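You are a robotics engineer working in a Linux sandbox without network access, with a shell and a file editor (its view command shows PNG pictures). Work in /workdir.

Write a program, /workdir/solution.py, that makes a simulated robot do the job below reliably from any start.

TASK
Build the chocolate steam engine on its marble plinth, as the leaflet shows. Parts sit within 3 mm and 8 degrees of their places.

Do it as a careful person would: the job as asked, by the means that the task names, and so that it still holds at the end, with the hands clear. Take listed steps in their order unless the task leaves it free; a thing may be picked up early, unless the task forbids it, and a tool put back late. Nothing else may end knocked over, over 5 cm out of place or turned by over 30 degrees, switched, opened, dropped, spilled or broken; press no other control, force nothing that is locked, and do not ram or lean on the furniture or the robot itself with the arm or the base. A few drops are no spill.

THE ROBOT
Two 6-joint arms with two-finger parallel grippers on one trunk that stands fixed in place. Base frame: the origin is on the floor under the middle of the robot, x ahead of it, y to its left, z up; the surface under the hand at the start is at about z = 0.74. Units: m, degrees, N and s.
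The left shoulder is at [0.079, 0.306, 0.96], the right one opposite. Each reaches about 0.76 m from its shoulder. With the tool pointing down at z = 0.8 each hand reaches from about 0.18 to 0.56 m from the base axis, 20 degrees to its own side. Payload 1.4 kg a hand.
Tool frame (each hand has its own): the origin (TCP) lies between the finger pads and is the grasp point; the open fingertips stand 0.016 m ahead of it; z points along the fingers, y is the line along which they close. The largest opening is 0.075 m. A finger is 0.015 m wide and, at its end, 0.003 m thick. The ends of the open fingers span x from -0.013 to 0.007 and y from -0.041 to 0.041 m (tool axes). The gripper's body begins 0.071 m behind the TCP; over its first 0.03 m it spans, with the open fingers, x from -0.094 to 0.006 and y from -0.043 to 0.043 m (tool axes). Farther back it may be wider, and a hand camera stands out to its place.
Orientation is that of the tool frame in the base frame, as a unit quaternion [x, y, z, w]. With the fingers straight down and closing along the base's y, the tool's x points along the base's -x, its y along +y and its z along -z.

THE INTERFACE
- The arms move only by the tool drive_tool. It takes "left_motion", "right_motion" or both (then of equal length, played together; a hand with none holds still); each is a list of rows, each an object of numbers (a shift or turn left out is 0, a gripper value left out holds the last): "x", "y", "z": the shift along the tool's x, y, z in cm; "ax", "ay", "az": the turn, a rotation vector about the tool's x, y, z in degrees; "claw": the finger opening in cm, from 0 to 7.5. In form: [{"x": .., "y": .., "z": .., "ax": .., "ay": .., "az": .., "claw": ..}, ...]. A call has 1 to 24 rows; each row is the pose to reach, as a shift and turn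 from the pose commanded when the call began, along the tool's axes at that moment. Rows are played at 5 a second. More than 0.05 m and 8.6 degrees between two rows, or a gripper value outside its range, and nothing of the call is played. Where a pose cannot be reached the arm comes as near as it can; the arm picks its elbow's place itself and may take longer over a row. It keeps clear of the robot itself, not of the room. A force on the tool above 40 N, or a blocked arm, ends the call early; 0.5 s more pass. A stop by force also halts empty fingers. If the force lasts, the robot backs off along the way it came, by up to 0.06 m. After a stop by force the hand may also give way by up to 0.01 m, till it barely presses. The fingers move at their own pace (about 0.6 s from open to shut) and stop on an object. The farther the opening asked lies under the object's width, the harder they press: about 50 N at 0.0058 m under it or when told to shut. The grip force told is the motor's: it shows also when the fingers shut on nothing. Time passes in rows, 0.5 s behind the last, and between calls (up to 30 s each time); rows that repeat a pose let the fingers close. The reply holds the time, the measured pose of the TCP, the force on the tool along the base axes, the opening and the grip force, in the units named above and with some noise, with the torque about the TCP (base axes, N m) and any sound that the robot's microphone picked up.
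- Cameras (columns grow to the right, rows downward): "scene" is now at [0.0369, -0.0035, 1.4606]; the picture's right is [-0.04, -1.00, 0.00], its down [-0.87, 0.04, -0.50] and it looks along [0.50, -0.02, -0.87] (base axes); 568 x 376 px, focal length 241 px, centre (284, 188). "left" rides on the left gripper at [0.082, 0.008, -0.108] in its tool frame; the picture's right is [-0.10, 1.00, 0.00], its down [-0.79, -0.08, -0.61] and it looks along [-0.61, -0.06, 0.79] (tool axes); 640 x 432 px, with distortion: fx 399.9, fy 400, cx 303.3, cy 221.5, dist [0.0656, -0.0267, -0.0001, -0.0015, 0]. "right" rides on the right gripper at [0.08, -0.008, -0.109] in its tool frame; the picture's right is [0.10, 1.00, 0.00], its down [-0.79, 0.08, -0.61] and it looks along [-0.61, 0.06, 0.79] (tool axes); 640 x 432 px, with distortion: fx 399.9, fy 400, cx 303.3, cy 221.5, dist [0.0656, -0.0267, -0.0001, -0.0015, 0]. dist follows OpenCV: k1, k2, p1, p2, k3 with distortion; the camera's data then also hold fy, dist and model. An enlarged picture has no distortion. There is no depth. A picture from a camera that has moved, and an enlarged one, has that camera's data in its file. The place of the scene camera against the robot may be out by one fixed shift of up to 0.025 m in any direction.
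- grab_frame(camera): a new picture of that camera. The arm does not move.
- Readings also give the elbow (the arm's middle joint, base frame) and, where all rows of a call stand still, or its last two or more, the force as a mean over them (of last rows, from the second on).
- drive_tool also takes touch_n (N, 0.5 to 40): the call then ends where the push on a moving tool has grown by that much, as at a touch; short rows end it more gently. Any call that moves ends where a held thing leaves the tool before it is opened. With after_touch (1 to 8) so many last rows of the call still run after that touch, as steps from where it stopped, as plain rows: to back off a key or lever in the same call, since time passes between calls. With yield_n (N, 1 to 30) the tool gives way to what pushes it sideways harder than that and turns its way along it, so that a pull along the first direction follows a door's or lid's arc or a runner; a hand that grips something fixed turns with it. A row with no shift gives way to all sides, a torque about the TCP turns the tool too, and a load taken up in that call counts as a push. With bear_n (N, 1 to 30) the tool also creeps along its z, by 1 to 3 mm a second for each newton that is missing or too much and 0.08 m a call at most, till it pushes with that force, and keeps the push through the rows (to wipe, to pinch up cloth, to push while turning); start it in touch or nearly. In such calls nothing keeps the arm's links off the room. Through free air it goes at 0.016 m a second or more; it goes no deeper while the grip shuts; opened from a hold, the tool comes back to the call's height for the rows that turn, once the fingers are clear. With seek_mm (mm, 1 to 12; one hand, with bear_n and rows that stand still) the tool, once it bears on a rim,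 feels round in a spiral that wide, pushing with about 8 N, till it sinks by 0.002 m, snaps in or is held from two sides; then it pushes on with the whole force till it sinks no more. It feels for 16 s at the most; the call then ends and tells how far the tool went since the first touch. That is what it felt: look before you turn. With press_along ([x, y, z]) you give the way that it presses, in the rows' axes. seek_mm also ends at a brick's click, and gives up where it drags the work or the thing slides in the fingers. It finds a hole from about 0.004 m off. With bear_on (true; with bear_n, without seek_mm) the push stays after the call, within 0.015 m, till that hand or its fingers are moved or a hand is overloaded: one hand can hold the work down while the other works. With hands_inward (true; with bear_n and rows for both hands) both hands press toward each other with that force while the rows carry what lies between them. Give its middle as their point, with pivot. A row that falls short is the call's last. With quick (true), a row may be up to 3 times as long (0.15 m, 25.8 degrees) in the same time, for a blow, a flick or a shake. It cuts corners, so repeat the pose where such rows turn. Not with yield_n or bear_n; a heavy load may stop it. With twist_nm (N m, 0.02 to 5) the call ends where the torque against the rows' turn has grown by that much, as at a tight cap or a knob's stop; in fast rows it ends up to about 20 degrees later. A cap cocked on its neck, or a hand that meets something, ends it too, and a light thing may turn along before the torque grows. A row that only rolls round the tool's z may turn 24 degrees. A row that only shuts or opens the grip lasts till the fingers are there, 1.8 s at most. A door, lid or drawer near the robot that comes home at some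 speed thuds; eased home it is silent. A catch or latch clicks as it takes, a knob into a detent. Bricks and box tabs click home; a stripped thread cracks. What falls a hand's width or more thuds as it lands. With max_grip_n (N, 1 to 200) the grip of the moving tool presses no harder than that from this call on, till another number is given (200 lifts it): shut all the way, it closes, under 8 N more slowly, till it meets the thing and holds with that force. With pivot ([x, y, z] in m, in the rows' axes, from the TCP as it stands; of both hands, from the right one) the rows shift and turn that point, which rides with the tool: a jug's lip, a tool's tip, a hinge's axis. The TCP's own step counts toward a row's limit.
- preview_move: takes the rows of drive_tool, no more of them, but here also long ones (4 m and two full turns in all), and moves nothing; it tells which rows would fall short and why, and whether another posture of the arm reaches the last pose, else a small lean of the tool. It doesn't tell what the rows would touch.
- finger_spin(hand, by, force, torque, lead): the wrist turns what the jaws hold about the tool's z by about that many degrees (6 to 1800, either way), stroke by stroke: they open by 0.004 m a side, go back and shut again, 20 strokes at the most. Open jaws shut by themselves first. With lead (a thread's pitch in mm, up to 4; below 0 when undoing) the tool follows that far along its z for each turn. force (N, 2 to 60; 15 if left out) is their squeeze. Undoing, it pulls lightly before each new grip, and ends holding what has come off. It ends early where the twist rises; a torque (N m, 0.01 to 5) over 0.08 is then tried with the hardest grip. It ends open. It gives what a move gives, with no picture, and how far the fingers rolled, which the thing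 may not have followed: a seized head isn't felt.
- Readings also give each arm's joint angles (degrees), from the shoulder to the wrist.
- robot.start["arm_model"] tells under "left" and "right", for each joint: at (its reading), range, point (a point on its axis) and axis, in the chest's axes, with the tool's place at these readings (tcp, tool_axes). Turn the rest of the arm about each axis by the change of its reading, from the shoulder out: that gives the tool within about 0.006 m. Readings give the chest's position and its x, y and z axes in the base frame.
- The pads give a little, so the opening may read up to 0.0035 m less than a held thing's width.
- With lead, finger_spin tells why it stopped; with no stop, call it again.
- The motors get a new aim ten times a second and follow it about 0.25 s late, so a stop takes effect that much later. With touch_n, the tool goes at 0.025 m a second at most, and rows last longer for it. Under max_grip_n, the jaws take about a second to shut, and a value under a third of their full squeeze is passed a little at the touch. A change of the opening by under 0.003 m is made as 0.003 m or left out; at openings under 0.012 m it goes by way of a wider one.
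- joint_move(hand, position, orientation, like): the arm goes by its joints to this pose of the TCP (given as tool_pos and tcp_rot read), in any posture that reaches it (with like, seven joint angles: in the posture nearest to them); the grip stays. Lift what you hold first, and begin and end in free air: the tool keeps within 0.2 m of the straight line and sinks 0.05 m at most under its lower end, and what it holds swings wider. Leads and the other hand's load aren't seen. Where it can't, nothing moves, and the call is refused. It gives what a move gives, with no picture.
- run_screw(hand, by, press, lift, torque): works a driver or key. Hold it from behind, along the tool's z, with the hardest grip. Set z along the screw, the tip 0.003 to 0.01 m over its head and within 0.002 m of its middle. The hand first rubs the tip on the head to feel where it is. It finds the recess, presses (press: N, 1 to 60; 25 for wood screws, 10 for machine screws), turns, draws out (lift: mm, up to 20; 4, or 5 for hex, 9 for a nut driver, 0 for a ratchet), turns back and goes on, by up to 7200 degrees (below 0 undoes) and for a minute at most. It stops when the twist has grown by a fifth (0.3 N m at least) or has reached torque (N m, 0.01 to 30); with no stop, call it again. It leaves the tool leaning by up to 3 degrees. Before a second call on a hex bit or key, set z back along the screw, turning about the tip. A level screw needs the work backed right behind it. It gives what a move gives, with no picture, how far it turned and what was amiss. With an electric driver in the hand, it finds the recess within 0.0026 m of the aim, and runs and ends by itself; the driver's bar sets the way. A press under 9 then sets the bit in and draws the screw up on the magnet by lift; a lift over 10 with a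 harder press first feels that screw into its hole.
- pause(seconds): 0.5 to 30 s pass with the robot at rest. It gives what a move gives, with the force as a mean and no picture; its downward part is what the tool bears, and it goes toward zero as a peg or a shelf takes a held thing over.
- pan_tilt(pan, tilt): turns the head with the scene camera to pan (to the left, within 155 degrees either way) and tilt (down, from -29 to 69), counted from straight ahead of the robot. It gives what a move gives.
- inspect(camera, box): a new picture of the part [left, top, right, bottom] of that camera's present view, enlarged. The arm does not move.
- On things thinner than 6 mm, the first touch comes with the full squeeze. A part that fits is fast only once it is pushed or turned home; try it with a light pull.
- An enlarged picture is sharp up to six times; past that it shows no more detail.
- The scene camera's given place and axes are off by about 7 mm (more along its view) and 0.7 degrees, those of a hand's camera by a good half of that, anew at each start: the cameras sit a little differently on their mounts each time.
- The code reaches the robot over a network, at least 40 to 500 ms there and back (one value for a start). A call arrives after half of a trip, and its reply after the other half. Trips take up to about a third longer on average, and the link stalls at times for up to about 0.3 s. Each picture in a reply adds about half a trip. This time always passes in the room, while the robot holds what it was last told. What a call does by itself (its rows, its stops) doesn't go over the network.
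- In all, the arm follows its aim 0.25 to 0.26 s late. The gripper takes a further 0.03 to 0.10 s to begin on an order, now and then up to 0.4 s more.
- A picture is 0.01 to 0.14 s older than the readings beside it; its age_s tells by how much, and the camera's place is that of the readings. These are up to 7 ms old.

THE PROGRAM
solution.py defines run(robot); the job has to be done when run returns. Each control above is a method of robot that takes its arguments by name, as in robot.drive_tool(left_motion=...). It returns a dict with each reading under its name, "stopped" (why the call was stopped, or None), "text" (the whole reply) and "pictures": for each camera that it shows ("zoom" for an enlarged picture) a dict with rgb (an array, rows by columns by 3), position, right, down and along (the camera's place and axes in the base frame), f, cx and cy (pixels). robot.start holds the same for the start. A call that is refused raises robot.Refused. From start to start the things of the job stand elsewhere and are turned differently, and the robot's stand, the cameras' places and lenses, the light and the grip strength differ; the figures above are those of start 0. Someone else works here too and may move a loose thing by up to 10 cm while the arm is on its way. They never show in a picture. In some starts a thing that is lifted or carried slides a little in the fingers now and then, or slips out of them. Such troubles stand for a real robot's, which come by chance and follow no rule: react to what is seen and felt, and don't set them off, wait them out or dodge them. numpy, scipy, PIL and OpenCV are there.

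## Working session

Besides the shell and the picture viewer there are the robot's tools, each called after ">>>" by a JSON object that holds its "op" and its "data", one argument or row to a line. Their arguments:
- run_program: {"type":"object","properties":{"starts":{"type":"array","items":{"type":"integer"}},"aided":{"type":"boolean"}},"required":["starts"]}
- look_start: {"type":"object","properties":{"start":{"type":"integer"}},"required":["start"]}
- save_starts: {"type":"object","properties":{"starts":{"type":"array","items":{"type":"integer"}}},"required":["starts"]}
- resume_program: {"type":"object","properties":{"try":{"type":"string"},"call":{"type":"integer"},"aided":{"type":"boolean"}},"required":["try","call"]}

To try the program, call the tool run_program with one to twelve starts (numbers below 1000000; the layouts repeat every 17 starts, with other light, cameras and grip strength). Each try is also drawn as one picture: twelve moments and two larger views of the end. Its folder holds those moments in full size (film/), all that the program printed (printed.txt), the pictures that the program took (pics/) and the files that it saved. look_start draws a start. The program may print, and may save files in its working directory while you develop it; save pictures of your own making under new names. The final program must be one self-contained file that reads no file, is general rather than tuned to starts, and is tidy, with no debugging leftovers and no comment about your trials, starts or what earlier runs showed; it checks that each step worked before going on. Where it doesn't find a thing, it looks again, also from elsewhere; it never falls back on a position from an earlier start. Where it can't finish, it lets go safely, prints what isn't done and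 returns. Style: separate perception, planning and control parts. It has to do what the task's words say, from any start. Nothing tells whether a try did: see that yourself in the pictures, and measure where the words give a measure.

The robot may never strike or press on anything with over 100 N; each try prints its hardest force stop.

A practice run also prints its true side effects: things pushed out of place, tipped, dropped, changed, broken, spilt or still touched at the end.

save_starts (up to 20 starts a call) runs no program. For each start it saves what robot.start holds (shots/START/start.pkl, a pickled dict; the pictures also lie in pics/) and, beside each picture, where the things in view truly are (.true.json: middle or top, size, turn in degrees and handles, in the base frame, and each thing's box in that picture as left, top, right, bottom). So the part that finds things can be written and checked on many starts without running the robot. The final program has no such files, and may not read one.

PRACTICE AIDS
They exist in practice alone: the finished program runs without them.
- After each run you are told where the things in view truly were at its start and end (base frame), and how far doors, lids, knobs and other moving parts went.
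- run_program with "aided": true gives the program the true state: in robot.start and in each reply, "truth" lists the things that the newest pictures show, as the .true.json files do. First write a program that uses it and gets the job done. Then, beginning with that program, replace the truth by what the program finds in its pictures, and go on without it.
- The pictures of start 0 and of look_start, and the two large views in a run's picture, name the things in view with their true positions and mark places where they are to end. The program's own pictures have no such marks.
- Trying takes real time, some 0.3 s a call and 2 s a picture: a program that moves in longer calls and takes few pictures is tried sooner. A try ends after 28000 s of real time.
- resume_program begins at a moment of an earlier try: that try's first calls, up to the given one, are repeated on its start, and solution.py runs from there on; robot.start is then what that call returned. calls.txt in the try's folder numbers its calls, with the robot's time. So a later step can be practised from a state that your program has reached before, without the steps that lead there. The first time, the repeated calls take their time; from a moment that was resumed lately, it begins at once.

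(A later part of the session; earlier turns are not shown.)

```bash
cd /workdir && cp -r src old/src_c20_swing && cp old/final_066.py solution.py && rm -r src && cp -r old/src_c19 src && cat src/64_sliding.py && cat src/80_task.py
```

```text
# ======================================================================================
# Planning: sliding things to where the arms can work on them
# ======================================================================================

STROKE, STROKE_SHARES, FINGERTIP = 45 * MM, np.array([[0], [0.3], [0.6], [1]]), np.array([2, 0, 15]) * MM
SITE_SHIFT, SITE_TURN, OVERSHOOT = 33 * MM, 21 * DEG, 1.3
EASY_SEATING, HOPELESS_SEATING = 4.0, 25.0


def stays_clear(thing, goals, others):
    """For each goal, whether the thing can slide there without meeting the others."""
    ways = np.array([blend(thing.pose, goal, np.linspace(0, 1, 7)) for goal in goals])
    room = clearance(moved(ways, 4 * MM * Z), part_balls(thing.shape), others, 3 * MM, False)
    return room.min(1) > room[:, 0] - 0.5 * MM


def is_precarious(thing, transfer):
    """Whether a part lies so far out that taking it in this way might well push it out of reach."""
    tall = thing.corners[:, 2].max() > TABLE_Z + 42 * MM
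    return transfer.taking_cost > (10 if tall else 7) and stakes(thing.pose) > 3


def dragging_stroke(model, thing, others):
    """The tool pose at which the shut fingertips bear on a far part, and the shift that draws it in; or None.

    A round part follows them only if they bear on it beyond its middle.
    """
    outward = unit((thing.centre - ARM_BASE[model.side]) * (1, 1, 0))
    pulls = -STROKE * rot(np.array([0, 20, -20, 40, -40, 60, -60])[:, None] * DEG * Z) @ outward
    pull = pulls[stays_clear(thing, moved(thing.pose, pulls), others).argmax()]
    beyond, tilt, roll = np.reshape(np.meshgrid(np.arange(-8 if thing.shape.spin_axis is None else 1, 5) / 10,
                                                np.arange(30, 81, 5) * DEG, np.arange(-90, 91, 30) * DEG), (3, -1, 1))
    spots = thing.centre + beyond * ((thing.corners - thing.centre) @ outward).max() * outward
    tools = pose(hand_turns(np.arctan2(outward[1], outward[0]), tilt, roll), spots) @ shift(-FINGERTIP)
    lifts, balls = np.arange(thing.shape.radius, -10 * MM, -1 * MM)[:, None] * Z, hand_balls(0)
    touches = clearance(moved(tools, lifts[:, None]), balls[balls[:, 2] > 0], [thing], 1 * MM, False) < 0
    tools = moved(tools, lifts[touches.argmax(0)])
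    sweep = moved(tools, np.vstack([15 * MM * Z, STROKE_SHARES * pull])[:, None])
    room = model.joints(sweep, 1)[1].min(0)
    clear = np.minimum.accumulate(clearance(sweep, balls, others, 10 * MM))[-2:]
    tips_only = touches.any(0) & (clearance(tools, balls, [thing], 1 * MM, False) > -1.5 * MM)
    fine, shares = tips_only & (room > 1 * DEG) & (clear > 1 * MM), STROKE_SHARES[-2:]
    worth = 3 * beyond[:, 0] - tilt[:, 0] + clear / (10 * MM) + np.minimum(room / (8 * DEG), 1) + 2.5 * shares
    length, best = np.unravel_index(np.where(fine, worth, -np.inf).argmax(), fine.shape)
    return (tools[best], shares[length] * pull) if fine.any() else None


def awkwardness(scene, models, T, seats):
    """For each of these seats, how much harder than is easy it would be to fill with the plinth at that pose."""
    site, costs = Scene(), []
    site.things = [t.at(T) if t.kind is PLINTH else t for t in scene.things if t.kind in FIXTURES]
    for seat in SEATS:
        part = Thing(site.seat_pose(seat), seat.kind.shape, None, seat.kind, seat)
        if seat in seats:
            costs.append(TransferPlanner(site, models, part, [seat]).seating_cost(HOPELESS_SEATING))
        site.things.append(part)
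    return np.maximum(np.array(costs) - EASY_SEATING, 0)


def better_site(scene, models):
    """A slide of the bare plinth, by a little, that makes the engine much easier to build; None if there is none."""
    plinth = scene.first(PLINTH)
    present = awkwardness(scene, models, plinth.pose, SEATS)
    if present.sum() < 8:
        return None
    shifts = np.vstack([0 * X, SITE_SHIFT * turns_about(Z, 8)[2:7, :3, 0]])
    turns = pose(rot(np.array([0, -SITE_TURN, SITE_TURN])[:, None] * Z))
    poses = moved(plinth.pose @ turns, shifts[:, None]).reshape(-1, 4, 4)[1:]
    farther = [blend(plinth.pose, T, 1.1) for T in poses]
    poses = poses[stays_clear(plinth, farther, scene.without(plinth) + scene.bounds)]
    worst = [SEATS[k] for k in np.argsort(-present)[:4]]
    poses = sorted(poses, key=lambda T: awkwardness(scene, models, T, worst).sum())[:4]
    fees = [awkwardness(scene, models, T, SEATS).sum() for T in poses]
    transfer = TransferPlanner(scene, models, plinth, []).plan_slide(poses, fees) if poses else None
    return transfer if transfer and transfer.cost < present.sum() - 3 else None


# ======================================================================================
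# The job: watching
# ======================================================================================

class Watcher:
    """Keeps the scene, and the arms' models, true to what the cameras see."""

    def __init__(self, scene, head, arms):
        self.scene, self.head, self.arms = scene, head, arms
        self.doubts = {}

    def look(self, arm, focus, doubtful=None):
        """Locate the arm, and what it holds, from a picture; gives the view and, if it holds good, the fit."""
        view = arm.view(focus)
        self.scene.ground()
        fit = locate_camera(view, self.scene.things, doubtful)
        good = fit and fit.overall_support(fit.edges)[0] > 0.5
        if good:
            arm.model.learn(view.camera, fit.spread(view.camera))
        if fit:
            fit.undo([t for t in fit.edges if fit.support(t)[0] < 0.5 or t.kind is PLINTH] if good else fit.slots)
        self.scene.reseat()
        if arm.held:
            locate_held(view, arm.held, arm.model.mount, self.scene.things)
        if good:
            self._watch_seats(view, fit)
        return view, fit if good else None

    def _watch_seats(self, view, fit):
        """Count for each seated part how many pictures in a row have failed to show it where they should."""
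        for thing in [t for t in fit.edges if t.seat and not self.scene.is_covered(t)]:
            share, count = fit.support(thing)
            if count > 2 * FEW_EDGES:
                amiss = share < 0.5 and seems_absent(view, thing, self.scene.without(thing), share)
                self.doubts[thing] = self.doubts.get(thing, 0) + 1 if amiss else 0

    def suspect(self, pictures=2):
        """A seated part that so many of the latest pictures have cast doubt on, if there is one."""
        return next((t for t in self.scene.things if t.seat and self.doubts.get(t, 0) >= pictures), None)

    def look_at_engine(self, arm, focus):
        """Look, and make sure that the engine stands where it did; gives the view and the number of its edges."""
        view, fit = self.look(arm, focus)
        fit = fit or Fit(view, self.scene.things, self.scene.engine(), [], reaches=[1.2 * MM])
        share, count = fit.overall_support(self.scene.engine())
        if share < 0.35 and count > 2 * FEW_EDGES:
            raise SceneChanged("the engine is not where it was")
        return view, count

    def look_past(self, arm, focus):
        """Look at the engine; if the part in the hand hides it, also with that part held to either side."""
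        if self.look_at_engine(arm, focus)[1] < 4 * FEW_EDGES:
            start, tools = arm.q, moved(arm.tool, np.outer(BOTH, 45 * MM * self.scene.first(PLINTH).pose[:3, 1]))
            goals, room = arm.model.joints(tools)
            clear = clearance(tools, arm.balls(arm.gap), self.scene.obstacles, 12 * MM) > 10 * MM
            for goal in goals[(room > 0) & clear]:
                arm.travel(goal)
                self.look_at_engine(arm, focus)
            arm.travel(start)

    def visit(self, arm, target, distance, count, margin, blockers=()):
        """Bring the hand camera to that many places in turn from which it sees the target."""
        for goal in viewpoints(arm.model, self.scene.obstacles, target, distance, count, margin, blockers):
            arm.travel(goal, margin=margin - 12 * MM)
            yield

    def look_round(self, arm, thing):
        """Views of a part whose pose is in doubt: from where the hand is, and then from other sides."""
        yield self.look(arm, thing.centre, thing)[0]
        for _ in self.visit(arm, thing.centre, 0.23, 3, 45 * MM, self.scene.without(thing)):
            yield self.look(arm, thing.centre, thing)[0]

    @staticmethod
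    def _rival_poses(view, earlier, thing, others):
        """The ways in which a part may lie, as things with their merits, by this view and the earlier ones."""
        near, aloft = [view.project(thing.centre)], is_aloft(thing)
        finder = functools.partial(Finder, view, thing.kind, others, aloft=aloft)
        level = thing.corners[:, 2].min() if aloft else None
        merits = finder(level=level).candidates(near, rival=thing, most=10) or finder().candidates()
        if earlier and all(borne_out(view, guess, others) < 0.5 for guess in merits):
            merits |= finder(propped=True, level=level).candidates(near, most=10)
        for guess in merits:
            if sum(way_up_is_right(each, guess, others) for each in earlier + [view]) < 0:
                guess.pose = guess.pose @ OVERTURNED
            merits[guess] *= np.prod([borne_out(old, guess, others) for old in earlier])
        return merits

    def identify(self, arm, thing):
        """Look at a loose part with an open mind, till it is plain how it lies; it may also have been moved."""
        others, earlier, seen = self.scene.without(thing), [], False
        for view in self.look_round(arm, thing):
            merits = self._rival_poses(view, earlier, thing, others)
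            earlier.append(view)
            if merits:
                best, seen = max(merits, key=merits.get), True
                thing.pose = thing.kind.nearest_twin(best.pose, thing.pose)
                thing.spread = resting_spread(thing, 2 * MM, 3 * DEG, tilt=2 * DEG)
                plain = all(alike(guess, best) or merit < 0.8 * merits[best] for guess, merit in merits.items())
                way_up_seen = any(way_up_is_right(each, best, others) for each in earlier)
                if plain and way_up_seen and borne_out(view, best, others) > 0.55 and not is_aloft(thing):
                    return
            elif not seen and len(earlier) > 1:
                break
        if not seen:
            self.scene.things.remove(thing)
            raise SceneChanged(f"the {thing.kind.name} is not where it was")
        if is_aloft(thing):
            homes = [thing.at(self.scene.seat_pose(seat)) for seat in self.scene.seats_near(thing, 25 * MM)]
            homes = [home for home in homes if sum(way_up_is_right(view, home, others) for view in earlier) >= 0]
            best = max([thing] + homes, key=lambda guess: np.prod([borne_out(view, guess, others) for view in earlier]))
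            thing.pose = thing.kind.nearest_twin(best.pose, thing.pose)
            triangulate(earlier, thing, others)

    def examine(self, arm, thing):
        """Go and look at a loose part from nearby."""
        next(self.visit(arm, thing.centre, 0.23, 1, 45 * MM, self.scene.without(thing)), None)
        self.identify(arm, thing)

    def sits(self, arm, thing, seat, sureness=0.0):
        """Whether the pictures, and how sure it was before, speak for a part sitting there.

        If not, it is loose again, or missing.
        """
        seen, self.doubts[thing] = False, 0
        for view in self.look_round(arm, thing):
            verdict, T = judge_seating(view, self.scene, thing, seat)
            sureness += verdict
            if T is not None:
                thing.pose, seen = T, True
            if abs(sureness) >= 1:
                break
        if sureness >= 0:
            thing.seat, thing.spread = seat, SEATED_SPREAD
            self.scene.reseat()
        else:
            thing.seat, thing.spread = None, level_spread(thing.pose, 2 * MM, 2 * MM, 3 * DEG, 3 * DEG)
            if not seen:
                self.scene.things.remove(thing)
        return sureness >= 0

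    def check_seat(self, arm, thing, seat, sureness=0.0):
        if not self.sits(arm, thing, seat, sureness):
            raise SceneChanged(f"the {thing.kind.name} doesn't sit in its place")

    def inspect_engine(self, arm):
        """Look the engine over from three sides for missing parts, and closely at any that doesn't show seated."""
        target, parts = self.scene.first(PLINTH).centre + 50 * MM * Z, self.scene.engine()[1:]
        sureness = {thing: 0.0 for thing in parts if not self.scene.is_covered(thing)}
        for _ in self.visit(arm, target, 0.28, 3, 50 * MM):
            if self.scene.missing(PARTS):
                self.scene.search_engine(self.look(arm, target)[0])
            view, _ = self.look_at_engine(arm, target)
            for thing in sureness:
                sureness[thing] += judge_seating(view, self.scene, thing, thing.seat)[0]
        for seat in self.scene.open_seats():
            if seat.kind in self.scene.missing(PARTS):
                self.look_into(arm, seat, -0.5)
        for thing in [t for t in sureness if sureness[t] < 1 and not self.scene.is_covered(t)]:
            self.check_seat(arm, thing, thing.seat, 0.5 if sureness[thing] > -0.5 else 0.0)

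    def look_into(self, arm, seat, sureness):
        """Look whether a missing part is in or on that seat after all; tells whether it is."""
        thing = Thing(self.scene.seat_pose(seat), seat.kind.shape, SEATED_SPREAD, seat.kind)
        self.scene.things.append(thing)
        self.sits(arm, thing, seat, sureness)
        return thing in self.scene.things

    def follow(self, arm, thing):
        """Refine where a part is that should not have moved; tells whether it is still there."""
        view, fit = self.look(arm, thing.centre)
        share, count = fit.support(thing) if fit and thing in fit.edges else (0, FEW_EDGES)
        if share < 0.5 and count >= FEW_EDGES:
            believed = thing.pose
            share, count = locate_body(view, thing, self.scene.things, [believed], 6 * MM)
            if share < 0.45 or count < FEW_EDGES:
                thing.pose = believed
        return share >= 0.45 or count < FEW_EDGES

    def survey(self):
        """Bring the scene up to date with the scene camera; the arms have to be parked.

        Parts that turn up in line with the engine are left for the hand cameras to find.
        """
        view = self.head.view()
        if self.scene.first(PLINTH):
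            distance = self.scene.relocate_engine(view)
            for arm in self.arms:
                arm.model.shake(min(distance / 2, 4 * MM))
            self.scene.forget_unseen(view)
        else:
            self.scene.things = []
            self.scene.search(view, FIXTURES, doubt=15 * MM)
            if not self.scene.first(PLINTH):
                self.head.look_elsewhere()
                raise Trouble("the plinth is nowhere to be seen")
            self.scene.level(view)
            self.scene.fence(view)
< truncated lines 277-434 >
..., thing.centre - planned + height * Z), 6 * MM, free=height > 0, touch_n=GUARD_N)
        arm.bear(-PRESS_N)
        arm.line(moved(arm.tool, pull), 4 * MM, free=False)
        arm.rest()
        thing.pose = moved(thing.pose, pull)
        arm.line(moved(arm.tool, LIFT * Z))
        arm.open(WIDEST)
        self.watcher.examine(arm, thing)
        self.count_detour(thing.kind)

    # ---- taking a part

    def wanted(self):
        """The loose parts to take next, in order: any that lie on the engine, then those of the present step."""
        kinds, loose = [seat.kind for seat in self.scene.open_seats()], self.scene.loose()
        here = self.active.tool[:3, 3] if self.active else np.zeros(3)
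        due = sorted((t for t in loose if t.kind in kinds and not is_aloft(t)),
                     key=lambda t: (kinds.index(t.kind), np.linalg.norm(t.centre - here)))
        return list(filter(is_aloft, loose)) + due

    def search(self):
        """Look for the missing parts of the present step with the hand cameras: on the table, then in their seats."""
        seats = self.scene.open_seats()
        for kind, side in itertools.product(dict.fromkeys(seat.kind for seat in seats), SIDES):
            self.watcher.sweep(self.use(side), kind)
            if self.wanted():
                return
        for seat in seats:
            if self.watcher.look_into(self.use(nearer_side(self.scene.seat_pose(seat)[:3, 3])), seat, -0.15):
                return
        raise Trouble(f"the {seats[0].kind.name} is nowhere to be seen")

    def choose(self):
        """A wanted part, and the first carry of its way to its seat, or None if it has none."""
        parts = self.wanted()
        for thing in parts:
            if transfer := self.planner(thing).plan():
                return thing, transfer
        return parts[self.detours % len(parts)], None

    def hover_over(self, thing, transfer):
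        """Bring a hand over the part, planning anew till what it sees bears the plan out; gives that plan."""
        for attempt in range(5):
            arm, tool = self.use(transfer.side), transfer.taking(thing)
            arm.travel(arm.model.joints(drawn_back(tool, HOVER))[0], transfer.grasp.opening)
            if attempt == 0 or not self.watcher.follow(arm, thing):
                self.watcher.identify(arm, thing)
            distance, angle = pose_gap(arm.tool, drawn_back(transfer.taking(thing), HOVER))
            if pose_gap(tool, transfer.taking(thing))[1] > 20 * DEG or not self.planner(thing).allows(transfer):
                transfer = self.planner(thing).plan()
                if transfer is None:
                    break
            elif distance < 12 * MM and angle < 10 * DEG:
                return transfer
        raise Trouble(f"there is no way to take the {thing.kind.name} to its place")

    def close_on(self, arm, thing, transfer):
        """Shut the fingers on the part, the more exactly placed the less they overlap it."""
        force, width, leeway = thing.kind.grip_n, transfer.grasp.width, (1.5 if transfer.grasp.risk < 0.5 else 1) * MM
        arm.settle(transfer.taking(thing), leeway, leeway, turn=3 * DEG, tries=4)
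        holds = arm.pinch(force, width) if thing.kind.soft else arm.close(force)
        if not (holds and -4.5 * MM < arm.gap - width < 2.5 * MM):
            arm.open(transfer.grasp.opening)
            raise Trouble(f"the fingers have not closed squarely on the {thing.kind.name}")

    def take(self, thing, transfer):
        """Pick a loose part up."""
        transfer = self.hover_over(thing, transfer)
        arm = self.active
        with self.attempt(arm, transfer.taking(thing)):
            for distance, leeway in ((0.6 * HOVER, 2 * MM), (0, 1 * MM)):
                goal = drawn_back(transfer.taking(thing), distance)
                arm.line(goal, touch_n=GUARD_N)
                arm.settle(goal, leeway, leeway)
                if not self.watcher.follow(arm, thing):
                    raise SceneChanged(f"the {thing.kind.name} has moved")
            self.close_on(arm, thing, transfer)
        self.scene.things.remove(thing)
        self.origin, grip = thing.pose, transfer.grip(thing, arm.tool)
        arm.hold(Held(grip, thing.shape, kind=thing.kind, anchor=grip, width=max(transfer.grasp.width, arm.gap + MM)))
        arm.line(moved(arm.tool, LIFT * Z))
        self.watcher.look(arm, apply(arm.tool, arm.held.centre))

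    def fetch(self):
        """Pick the next part up or, if a close look shows that it lies too far out for that, drag it nearer."""
        thing, transfer = self.choose()
        if transfer is None or is_precarious(thing, transfer):
            arm = self.use(nearer_side(thing.centre))
            self.watcher.examine(arm, thing)
            transfer, near = self.planner(thing).plan(), self.scene.seats_near(thing, 50 * MM)
            if transfer is None and near and self.watcher.sits(arm, thing, near[0]):
                return
            if not is_aloft(thing) and (transfer is None or (is_precarious(thing, transfer) and self.detours < 3)):
                if stroke := dragging_stroke(arm.model, thing, self.scene.without(thing)):
                    return self.drag(arm, thing, *stroke)
            if transfer is None:
                raise Trouble(f"the {thing.kind.name} is out of reach")
        self.take(thing, transfer)

    # ---- leaving a part

    def bring_over(self, arm, goal):
        tool = goal @ inv(arm.held.pose)
        arm.travel(clear_above(arm.model, tool, arm.balls(arm.gap), self.scene.things))

    def aim(self, arm, goal, height):
        """Hold the part that far over its goal (a function, as it is refined), as nearly as the camera can tell."""
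        for _ in range(4):
            tool = moved(goal(), height * Z) @ inv(arm.held.pose)
            if pose_gap(arm.tool, tool)[0] > 4 * MM:
                arm.line(tool, 6 * MM, touch_n=GUARD_N)
                if arm.miss(tool)[0][2] < -9 * MM:
                    raise Trouble(f"something is in the way of the {arm.held.kind.name}")
            arm.settle(tool, 0.7 * MM, 1.5 * MM, arm.held.pose[:3, 3])
            self.watcher.look_at_engine(arm, goal()[:3, 3])
            offset, angle = arm.held.kind.misfit(arm.tool @ arm.held.pose, goal())
            if np.linalg.norm(offset[:2]) < 1.1 * MM and angle < 1.5 * DEG:
                return

    def come_down(self, arm, goal, height):
        """If the part's way down to that far over its goal is narrow, go it slowly and where it is widest."""
        tool = goal() @ inv(arm.held.pose)
        aside, narrow = way_down(tool, arm.balls(arm.gap), self.scene.without(self.scene.first(PLINTH)), height)
        if narrow > height + 7 * MM:
            self.aim(arm, lambda: moved(goal(), aside), min(narrow, (arm.tool - tool)[2, 3]))
            if not arm.creep(moved(goal(), aside + height * Z) @ inv(arm.held.pose), arm.held.pose[:3, 3]):
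                raise Trouble(f"something is in the way of the {arm.held.kind.name}")

    def sink(self, arm, goal, height):
        """Let the part down to that far over its goal, pressing gently if it sticks; tells whether it got there."""
        tool, foot = moved(goal, height * Z) @ inv(arm.held.pose), arm.held.pose[:3, 3]
        arm.line(tool, 3 * MM, free=False, touch_n=GUARD_N)
        if arm.miss(tool, foot)[0][2] < -2 * MM:
            arm.press(PRESS_N)
        return arm.miss(tool, foot)[0][2] > -2.3 * MM

    def lower(self, arm, goal, entry):
        """Let the part down past its guides, which begin that far over its goal; tells whether they have caught it."""
        if entry < 7 * MM or self.sink(arm, goal(), entry - 4.5 * MM):
            self.sink(arm, goal(), -0.3 * MM)
        self.watcher.look_at_engine(arm, goal()[:3, 3])
        offset, angle = arm.held.kind.misfit(arm.tool @ arm.held.pose, goal())
        across, up = 2.5 * MM if entry < 5 * MM else 4 * MM, np.clip(entry - 3 * MM, 2.5 * MM, 5 * MM)
        return np.linalg.norm(offset[:2]) < across and offset[2] < up and angle < 10 * DEG

    def release(self, arm, T):
        """Let go of the part, which is to come to rest at that pose, and draw the hand back; gives the part."""
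        thing = Thing(T, arm.held.shape, level_spread(T, 1.5 * MM, 1.5 * MM, 3 * DEG, 3 * DEG), arm.held.kind)
        opening = parting_gap(arm.tool, arm.held.width, self.scene.things)
        self.scene.things.append(thing)
        arm.open(opening)
        arm.line(drawn_back(arm.tool, HOVER))
        return thing

    def set_aside(self, arm, goal):
        """Put the part in the hand down on the table, from just over it if the fingers reach lower than it does."""
        self.bring_over(arm, goal)
        room = clearance(goal @ inv(arm.held.pose), hand_balls(arm.gap + SPARE_TO_LEAVE), self.scene.boards, 1.5 * MM)
        for height, stride in ((20 * MM, 6 * MM), (7 * MM, 6 * MM), (-room, 3 * MM)):
            self.watcher.look(arm, goal[:3, 3])
            arm.line(moved(goal, height * Z) @ inv(arm.held.pose), stride, free=height > MOST_DROP, touch_n=GUARD_N)
        self.watcher.identify(arm, self.release(arm, goal))

    def fit(self, arm, seat, goal_now):
        """Put the part in the hand into its seat, at that pose or sliding down from it."""
        relative, nudge = inv(self.scene.seat_pose(seat)) @ goal_now, np.zeros(3)
        entry = max(seat.entry * MM - relative[2, 3], 0)

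        def goal():
            return moved(self.scene.best_place(seat) @ relative, nudge)

        self.bring_over(arm, goal())
        self.watcher.look_past(arm, goal()[:3, 3])
        if doubtful := self.watcher.suspect(pictures=1):
            self.watcher.check_seat(arm, doubtful, doubtful.seat)
            self.bring_over(arm, goal())
            self.watcher.look_past(arm, goal()[:3, 3])
        self.come_down(arm, goal, entry + 4 * MM)
        sight = unit((goal()[:3, 3] - (arm.tool @ arm.model.mount)[:3, 3]) * (1, 1, 0))
        for along, across in NUDGES:
            nudge = along * sight + across * np.cross(Z, sight)
            self.aim(arm, goal, entry + 4 * MM)
            if self.lower(arm, goal, entry):
                return self.watcher.check_seat(arm, self.release(arm, moved(goal(), -relative[2, 3] * Z - nudge)), seat)
            height = (arm.tool @ arm.held.pose)[2, 3] - goal()[2, 3]
            arm.line(moved(arm.tool, max(entry + 4 * MM - height, 3 * MM) * Z), 5 * MM)
        self.failures.append((arm.side, goal() @ inv(arm.held.pose)))
        raise Trouble(f"the {seat.kind.name} doesn't go into its place")

    def carry(self, arm):
        """Take the part in the hand to its seat or, for another grasp, to a free place on the table."""
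        grasp = Grasp(inv(arm.held.pose), arm.held.width)
        transfer = arm.gap > grasp.width - 6 * MM and self.planner(arm.held).plan((arm.side, grasp))
        if not transfer:
            self.failures += 2 * [(arm.side, self.origin @ grasp.tool)]
            self.set_aside(arm, self.origin)
            raise Trouble("the grasp was of no use")
        if transfer.seat:
            with self.attempt(arm, transfer.goal @ grasp.tool):
                self.fit(arm, transfer.seat, transfer.goal)
            self.detours, self.passed_over = 0, []
        else:
            kind = arm.held.kind
            self.set_aside(arm, transfer.goal)
            self.count_detour(kind)

    # ---- the whole job

    def near_engine(self):
        """Whether the working hand is close enough to the parts on the engine to have upset one."""
        seated = [t for t in self.scene.things if t.seat]
        return bool(self.active) and any(np.linalg.norm(t.centre - self.active.tool[:3, 3]) < 0.1 for t in seated)

    def advance(self):
        """Do the next thing that the job needs."""
        holding = self.active and self.active.held
        if self.uncalibrated:
            self.watcher.calibrate(self.use(self.uncalibrated[0].side))
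            self.uncalibrated.pop(0)
        elif not self.sited:
            self.sited = True
            if transfer := better_site(self.scene, self.models):
                self.slide_plinth(transfer)
        elif not holding and (thing := self.watcher.suspect()):
            self.watcher.check_seat(self.use(nearer_side(thing.centre)), thing, thing.seat)
        elif not self.inspected and not holding:
            self.watcher.inspect_engine(self.use(nearer_side(self.scene.first(PLINTH).centre)))
            self.inspected = True
        elif not holding and (thing := self.crooked_part()):
            self.straighten(thing)
            self.inspected = bool(self.scene.open_seats())
        elif holding:
            self.carry(self.active)
            self.inspected = self.inspected and bool(self.scene.open_seats())
        elif self.wanted():
            self.fetch()
        elif self.scene.open_seats():
            self.search()

    def recover(self, trouble):
        """Get the hand clear after some trouble, and look the table over."""
        arm = self.active
        if arm and arm.presses and not arm.held:
            arm.open(arm.gap + SPARE_TO_TAKE)
        if arm and arm.tool[2, 3] < TABLE_Z + 0.2:
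            arm.bias_doubt = 0.7
            arm.line(moved(arm.tool, 25 * MM * Z) if arm.held else drawn_back(arm.tool, 35 * MM))
        for each in self.arms.values():
            each.regain_command()
        if isinstance(trouble, SceneChanged) or not (arm and arm.held):
            self.use(None)
            self.watcher.survey()
            self.active = arm
            self.inspected = self.inspected and not self.scene.missing(self.watcher.not_in_hand())

    def leave_off(self):
        """Set down what is still in a hand, and get both arms clear."""
        for _ in range(3):
            try:
                if self.active and self.active.held:
                    self.set_aside(self.active, self.origin)
                return self.use(None)
            except SETBACKS as trouble:
                print(f"Trouble: {trouble}.")

    def build(self):
        for arm in self.arms.values():
            with contextlib.suppress(*SETBACKS):
                self.watcher.measure_hand(arm)
        pending, troubles = SceneChanged(), 0
        while (self.scene.open_seats() or not self.inspected or self.crooked_part()) and troubles < MOST_TROUBLES:
            try:
                if pending:
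                    self.recover(pending)
                    pending = None
                self.advance()
            except SETBACKS as trouble:
                print(f"Trouble: {trouble}.")
                pending, troubles = trouble, troubles + 1
                self.inspected = self.inspected and not self.near_engine()
        self.leave_off()
        lacking = [seat.kind.name for seat in SEATS if not self.scene.occupant(seat)]
        print(f"Not in place: {', '.join(lacking)}." if lacking else "The engine is built.")


def run(robot):
    Builder(robot).build()
```

```bash
cd /workdir && sed -n 195,362p src/80_task.py
```

```text
            if not self.scene.first(PLINTH):
                self.head.look_elsewhere()
                raise Trouble("the plinth is nowhere to be seen")
            self.scene.level(view)
            self.scene.fence(view)
        known = list(self.scene.things)
        self.scene.search(view, FIXTURES + self.not_in_hand())
        for thing in without_each(self.scene.loose(), known):
            if self.scene.in_line_with_engine(thing, view.eye):
                self.scene.things.remove(thing)

    def not_in_hand(self):
        return without_each(PARTS, [arm.held.kind for arm in self.arms if arm.held])

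    def measure_hand(self, arm):
        """Find how the camera sits on the hand; tells whether it could."""
        if arm.gap < WIDEST - 2 * MM:
            arm.open(WIDEST)
        mount = measure_mount(arm.view(bare=True), arm.gap)
        if mount is not None:
            arm.model.mount, arm.model.mount_measured = mount, True
        return arm.model.mount_measured

    def calibrate(self, arm):
        """Learn the arm's errors by looking at the plinth from several sides."""
        target = self.scene.first(PLINTH).centre
        for _ in self.visit(arm, target, 0.28, 3, 70 * MM):
            if not arm.model.mount_measured:
                self.measure_hand(arm)
            self.look_at_engine(arm, target)

    def sweep(self, arm, kind):
        """Search that arm's half of the table for a part with the hand camera."""
        for x, y in itertools.product((0.35, 0.65), ARM_BASE[arm.side][1] + np.array([-0.2, 0, 0.2])):
            target = np.array([x, y, TABLE_Z])
            for _ in self.visit(arm, target, 0.3, 1, 70 * MM):
                view = self.look(arm, target)[0]
                for propped in (False, True):
                    self.scene.search(view, [k for k in self.not_in_hand() if k is kind], propped=propped)
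            if self.scene.loose(kind):
                return


# ======================================================================================
# The job: building
# ======================================================================================

PRESS_N, MOST_ASIDE, TOLERANCE = 2.5, 2.3 * MM, 3 * MM
SETBACKS = Trouble, ValueError, LookupError  # the latter two come from fits and plans that have nothing to go on
MOST_TROUBLES, MOST_DETOURS = 24, 8
NUDGES = np.array([(0, 0), (0, 0), (1.8, 0), (-1.8, 0), (0, 1.5), (0, -1.5)]) * MM


class Builder:
    """Builds the engine, part by part, checking each step and starting over on a part where one fails."""

    def __init__(self, robot):
        rig, self.scene = Rig(robot), Scene()
        self.arms = {side: Arm(rig, self.scene, side) for side in SIDES}
        self.watcher = Watcher(self.scene, Head(rig), list(self.arms.values()))
        self.active, self.origin = None, None
        self.models = [arm.model for arm in self.arms.values()]
        self.uncalibrated, self.sited, self.inspected = list(self.arms.values()), False, True
        self.failures, self.detours, self.straightened, self.passed_over = [], 0, [], []

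    def use(self, side):
        """Park whichever arm is not that one."""
        for arm in self.arms.values():
            if arm.side != side and np.abs(arm.q - parked(arm.side)).max() > 10 * DEG:
                arm.travel(parked(arm.side))
        self.active = self.arms.get(side)
        return self.active

    def planner(self, thing):
        seats = [seat for seat in self.scene.open_seats() if seat.kind is thing.kind]
        return TransferPlanner(self.scene, self.models, thing, seats, self.failures, self.active and self.active.side,
                               self.detours)

    @contextlib.contextmanager
    def attempt(self, arm, tool):
        """If what is done with the tool at that pose fails, later plans are to shun it."""
        try:
            yield
        except Trouble:
            self.failures.append((arm.side, tool))
            raise

    def count_detour(self, kind):
        self.detours += 1
        if self.detours > MOST_DETOURS:
            raise Trouble(f"the {kind.name} doesn't get any nearer to its place")

    # ---- sliding things

    def reach_for(self, thing, transfer):
        """Bring the open fingers round the plinth or a part that sits on it; gives the arm."""
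        arm = self.use(transfer.side)
        arm.travel(arm.model.joints(drawn_back(transfer.taking(thing), HOVER))[0], transfer.grasp.opening)
        for distance in (0.6 * HOVER, 0.25 * HOVER, 0):
            self.watcher.look_at_engine(arm, transfer.taking(thing)[:3, 3])
            goal = drawn_back(transfer.taking(thing), distance)
            arm.line(goal, 6 * MM, touch_n=GUARD_N)
            arm.settle(goal, 1.2 * MM, 2 * MM)
        return arm

    def slide_plinth(self, transfer):
        """Take the bare plinth by a pillar and slide it; everything is then measured anew."""
        plinth = self.scene.first(PLINTH)
        arm = self.reach_for(plinth, transfer)
        try:
            arm.close(PLINTH.grip_n)
            if abs(arm.gap - transfer.grasp.width) < 4 * MM:
                arm.haul(blend(plinth.pose, transfer.goal, OVERSHOOT) @ inv(plinth.pose) @ arm.tool)
        finally:
            plinth.pose = levelled(arm.tool @ inv(transfer.grasp.tool), TABLE_Z)
            arm.open(transfer.grasp.opening)
        arm.line(drawn_back(arm.tool, HOVER))
        self.use(None)
        self.scene.things.remove(plinth)
        self.uncalibrated = list(self.arms.values())
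        for model in self.models:
            model.shake(3 * MM)
        self.watcher.survey()

    def crookedness(self, thing):
        """How far a seated part is aside, as a share of what it may be: more, once a later step has been begun."""
        return self.scene.aside(thing) / (TOLERANCE if self.scene.seated_after(thing) else MOST_ASIDE)

    def crooked_part(self):
        """A seated part that the play in the engine has left too far aside, if there is one."""
        seated = [t for t in map(self.scene.occupant, SEATS) if t and t not in self.passed_over]
        return next((t for t in seated if self.crookedness(t) > 1 and self.straightened.count(t) < 2), None)

    def straighten(self, thing):
        """If more looks bear it out and there is room, take hold of such a part and shift it to its true place."""
        self.passed_over.append(thing)
        arm = self.use(nearer_side(thing.centre))
        for _ in self.watcher.visit(arm, thing.centre, 0.23, 2, 45 * MM, self.scene.without(thing)):
            self.watcher.look_at_engine(arm, thing.centre)
            if self.crookedness(thing) < 0.9:
                return
        if transfer := self.planner(thing).plan_shift(-self.scene.drift(thing)):
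            self.straightened.append(self.passed_over.pop())
            arm = self.reach_for(thing, transfer)
            self.close_on(arm, thing, transfer)
            try:
                grip = transfer.grip(thing, arm.tool)
                thing.pose = arm.tool @ grip
                arm.settle(moved(arm.tool, -self.scene.drift(thing)), 0.7 * MM, 3 * MM, grip[:3, 3], 3 * DEG, 2)
                thing.pose = arm.tool @ grip
            finally:
                arm.open(transfer.grasp.opening)
            arm.line(drawn_back(arm.tool, HOVER))
            self.watcher.check_seat(arm, thing, thing.seat)

    def drag(self, arm, thing, tool, pull):
        """Bear on a part with the shut fingertips, and draw it along."""
        planned = thing.centre
        arm.travel(arm.model.joints(moved(tool, LIFT * Z))[0], 0)
        for height in (10 * MM, 0):
            if not self.watcher.follow(arm, thing):
                raise SceneChanged(f"the {thing.kind.name} has moved")
            arm.line(moved(tool, thing.centre - planned + height * Z), 6 * MM, free=height > 0, touch_n=GUARD_N)
        arm.bear(-PRESS_N)
        arm.line(moved(arm.tool, pull), 4 * MM, free=False)
        arm.rest()
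        thing.pose = moved(thing.pose, pull)
        arm.line(moved(arm.tool, LIFT * Z))
```

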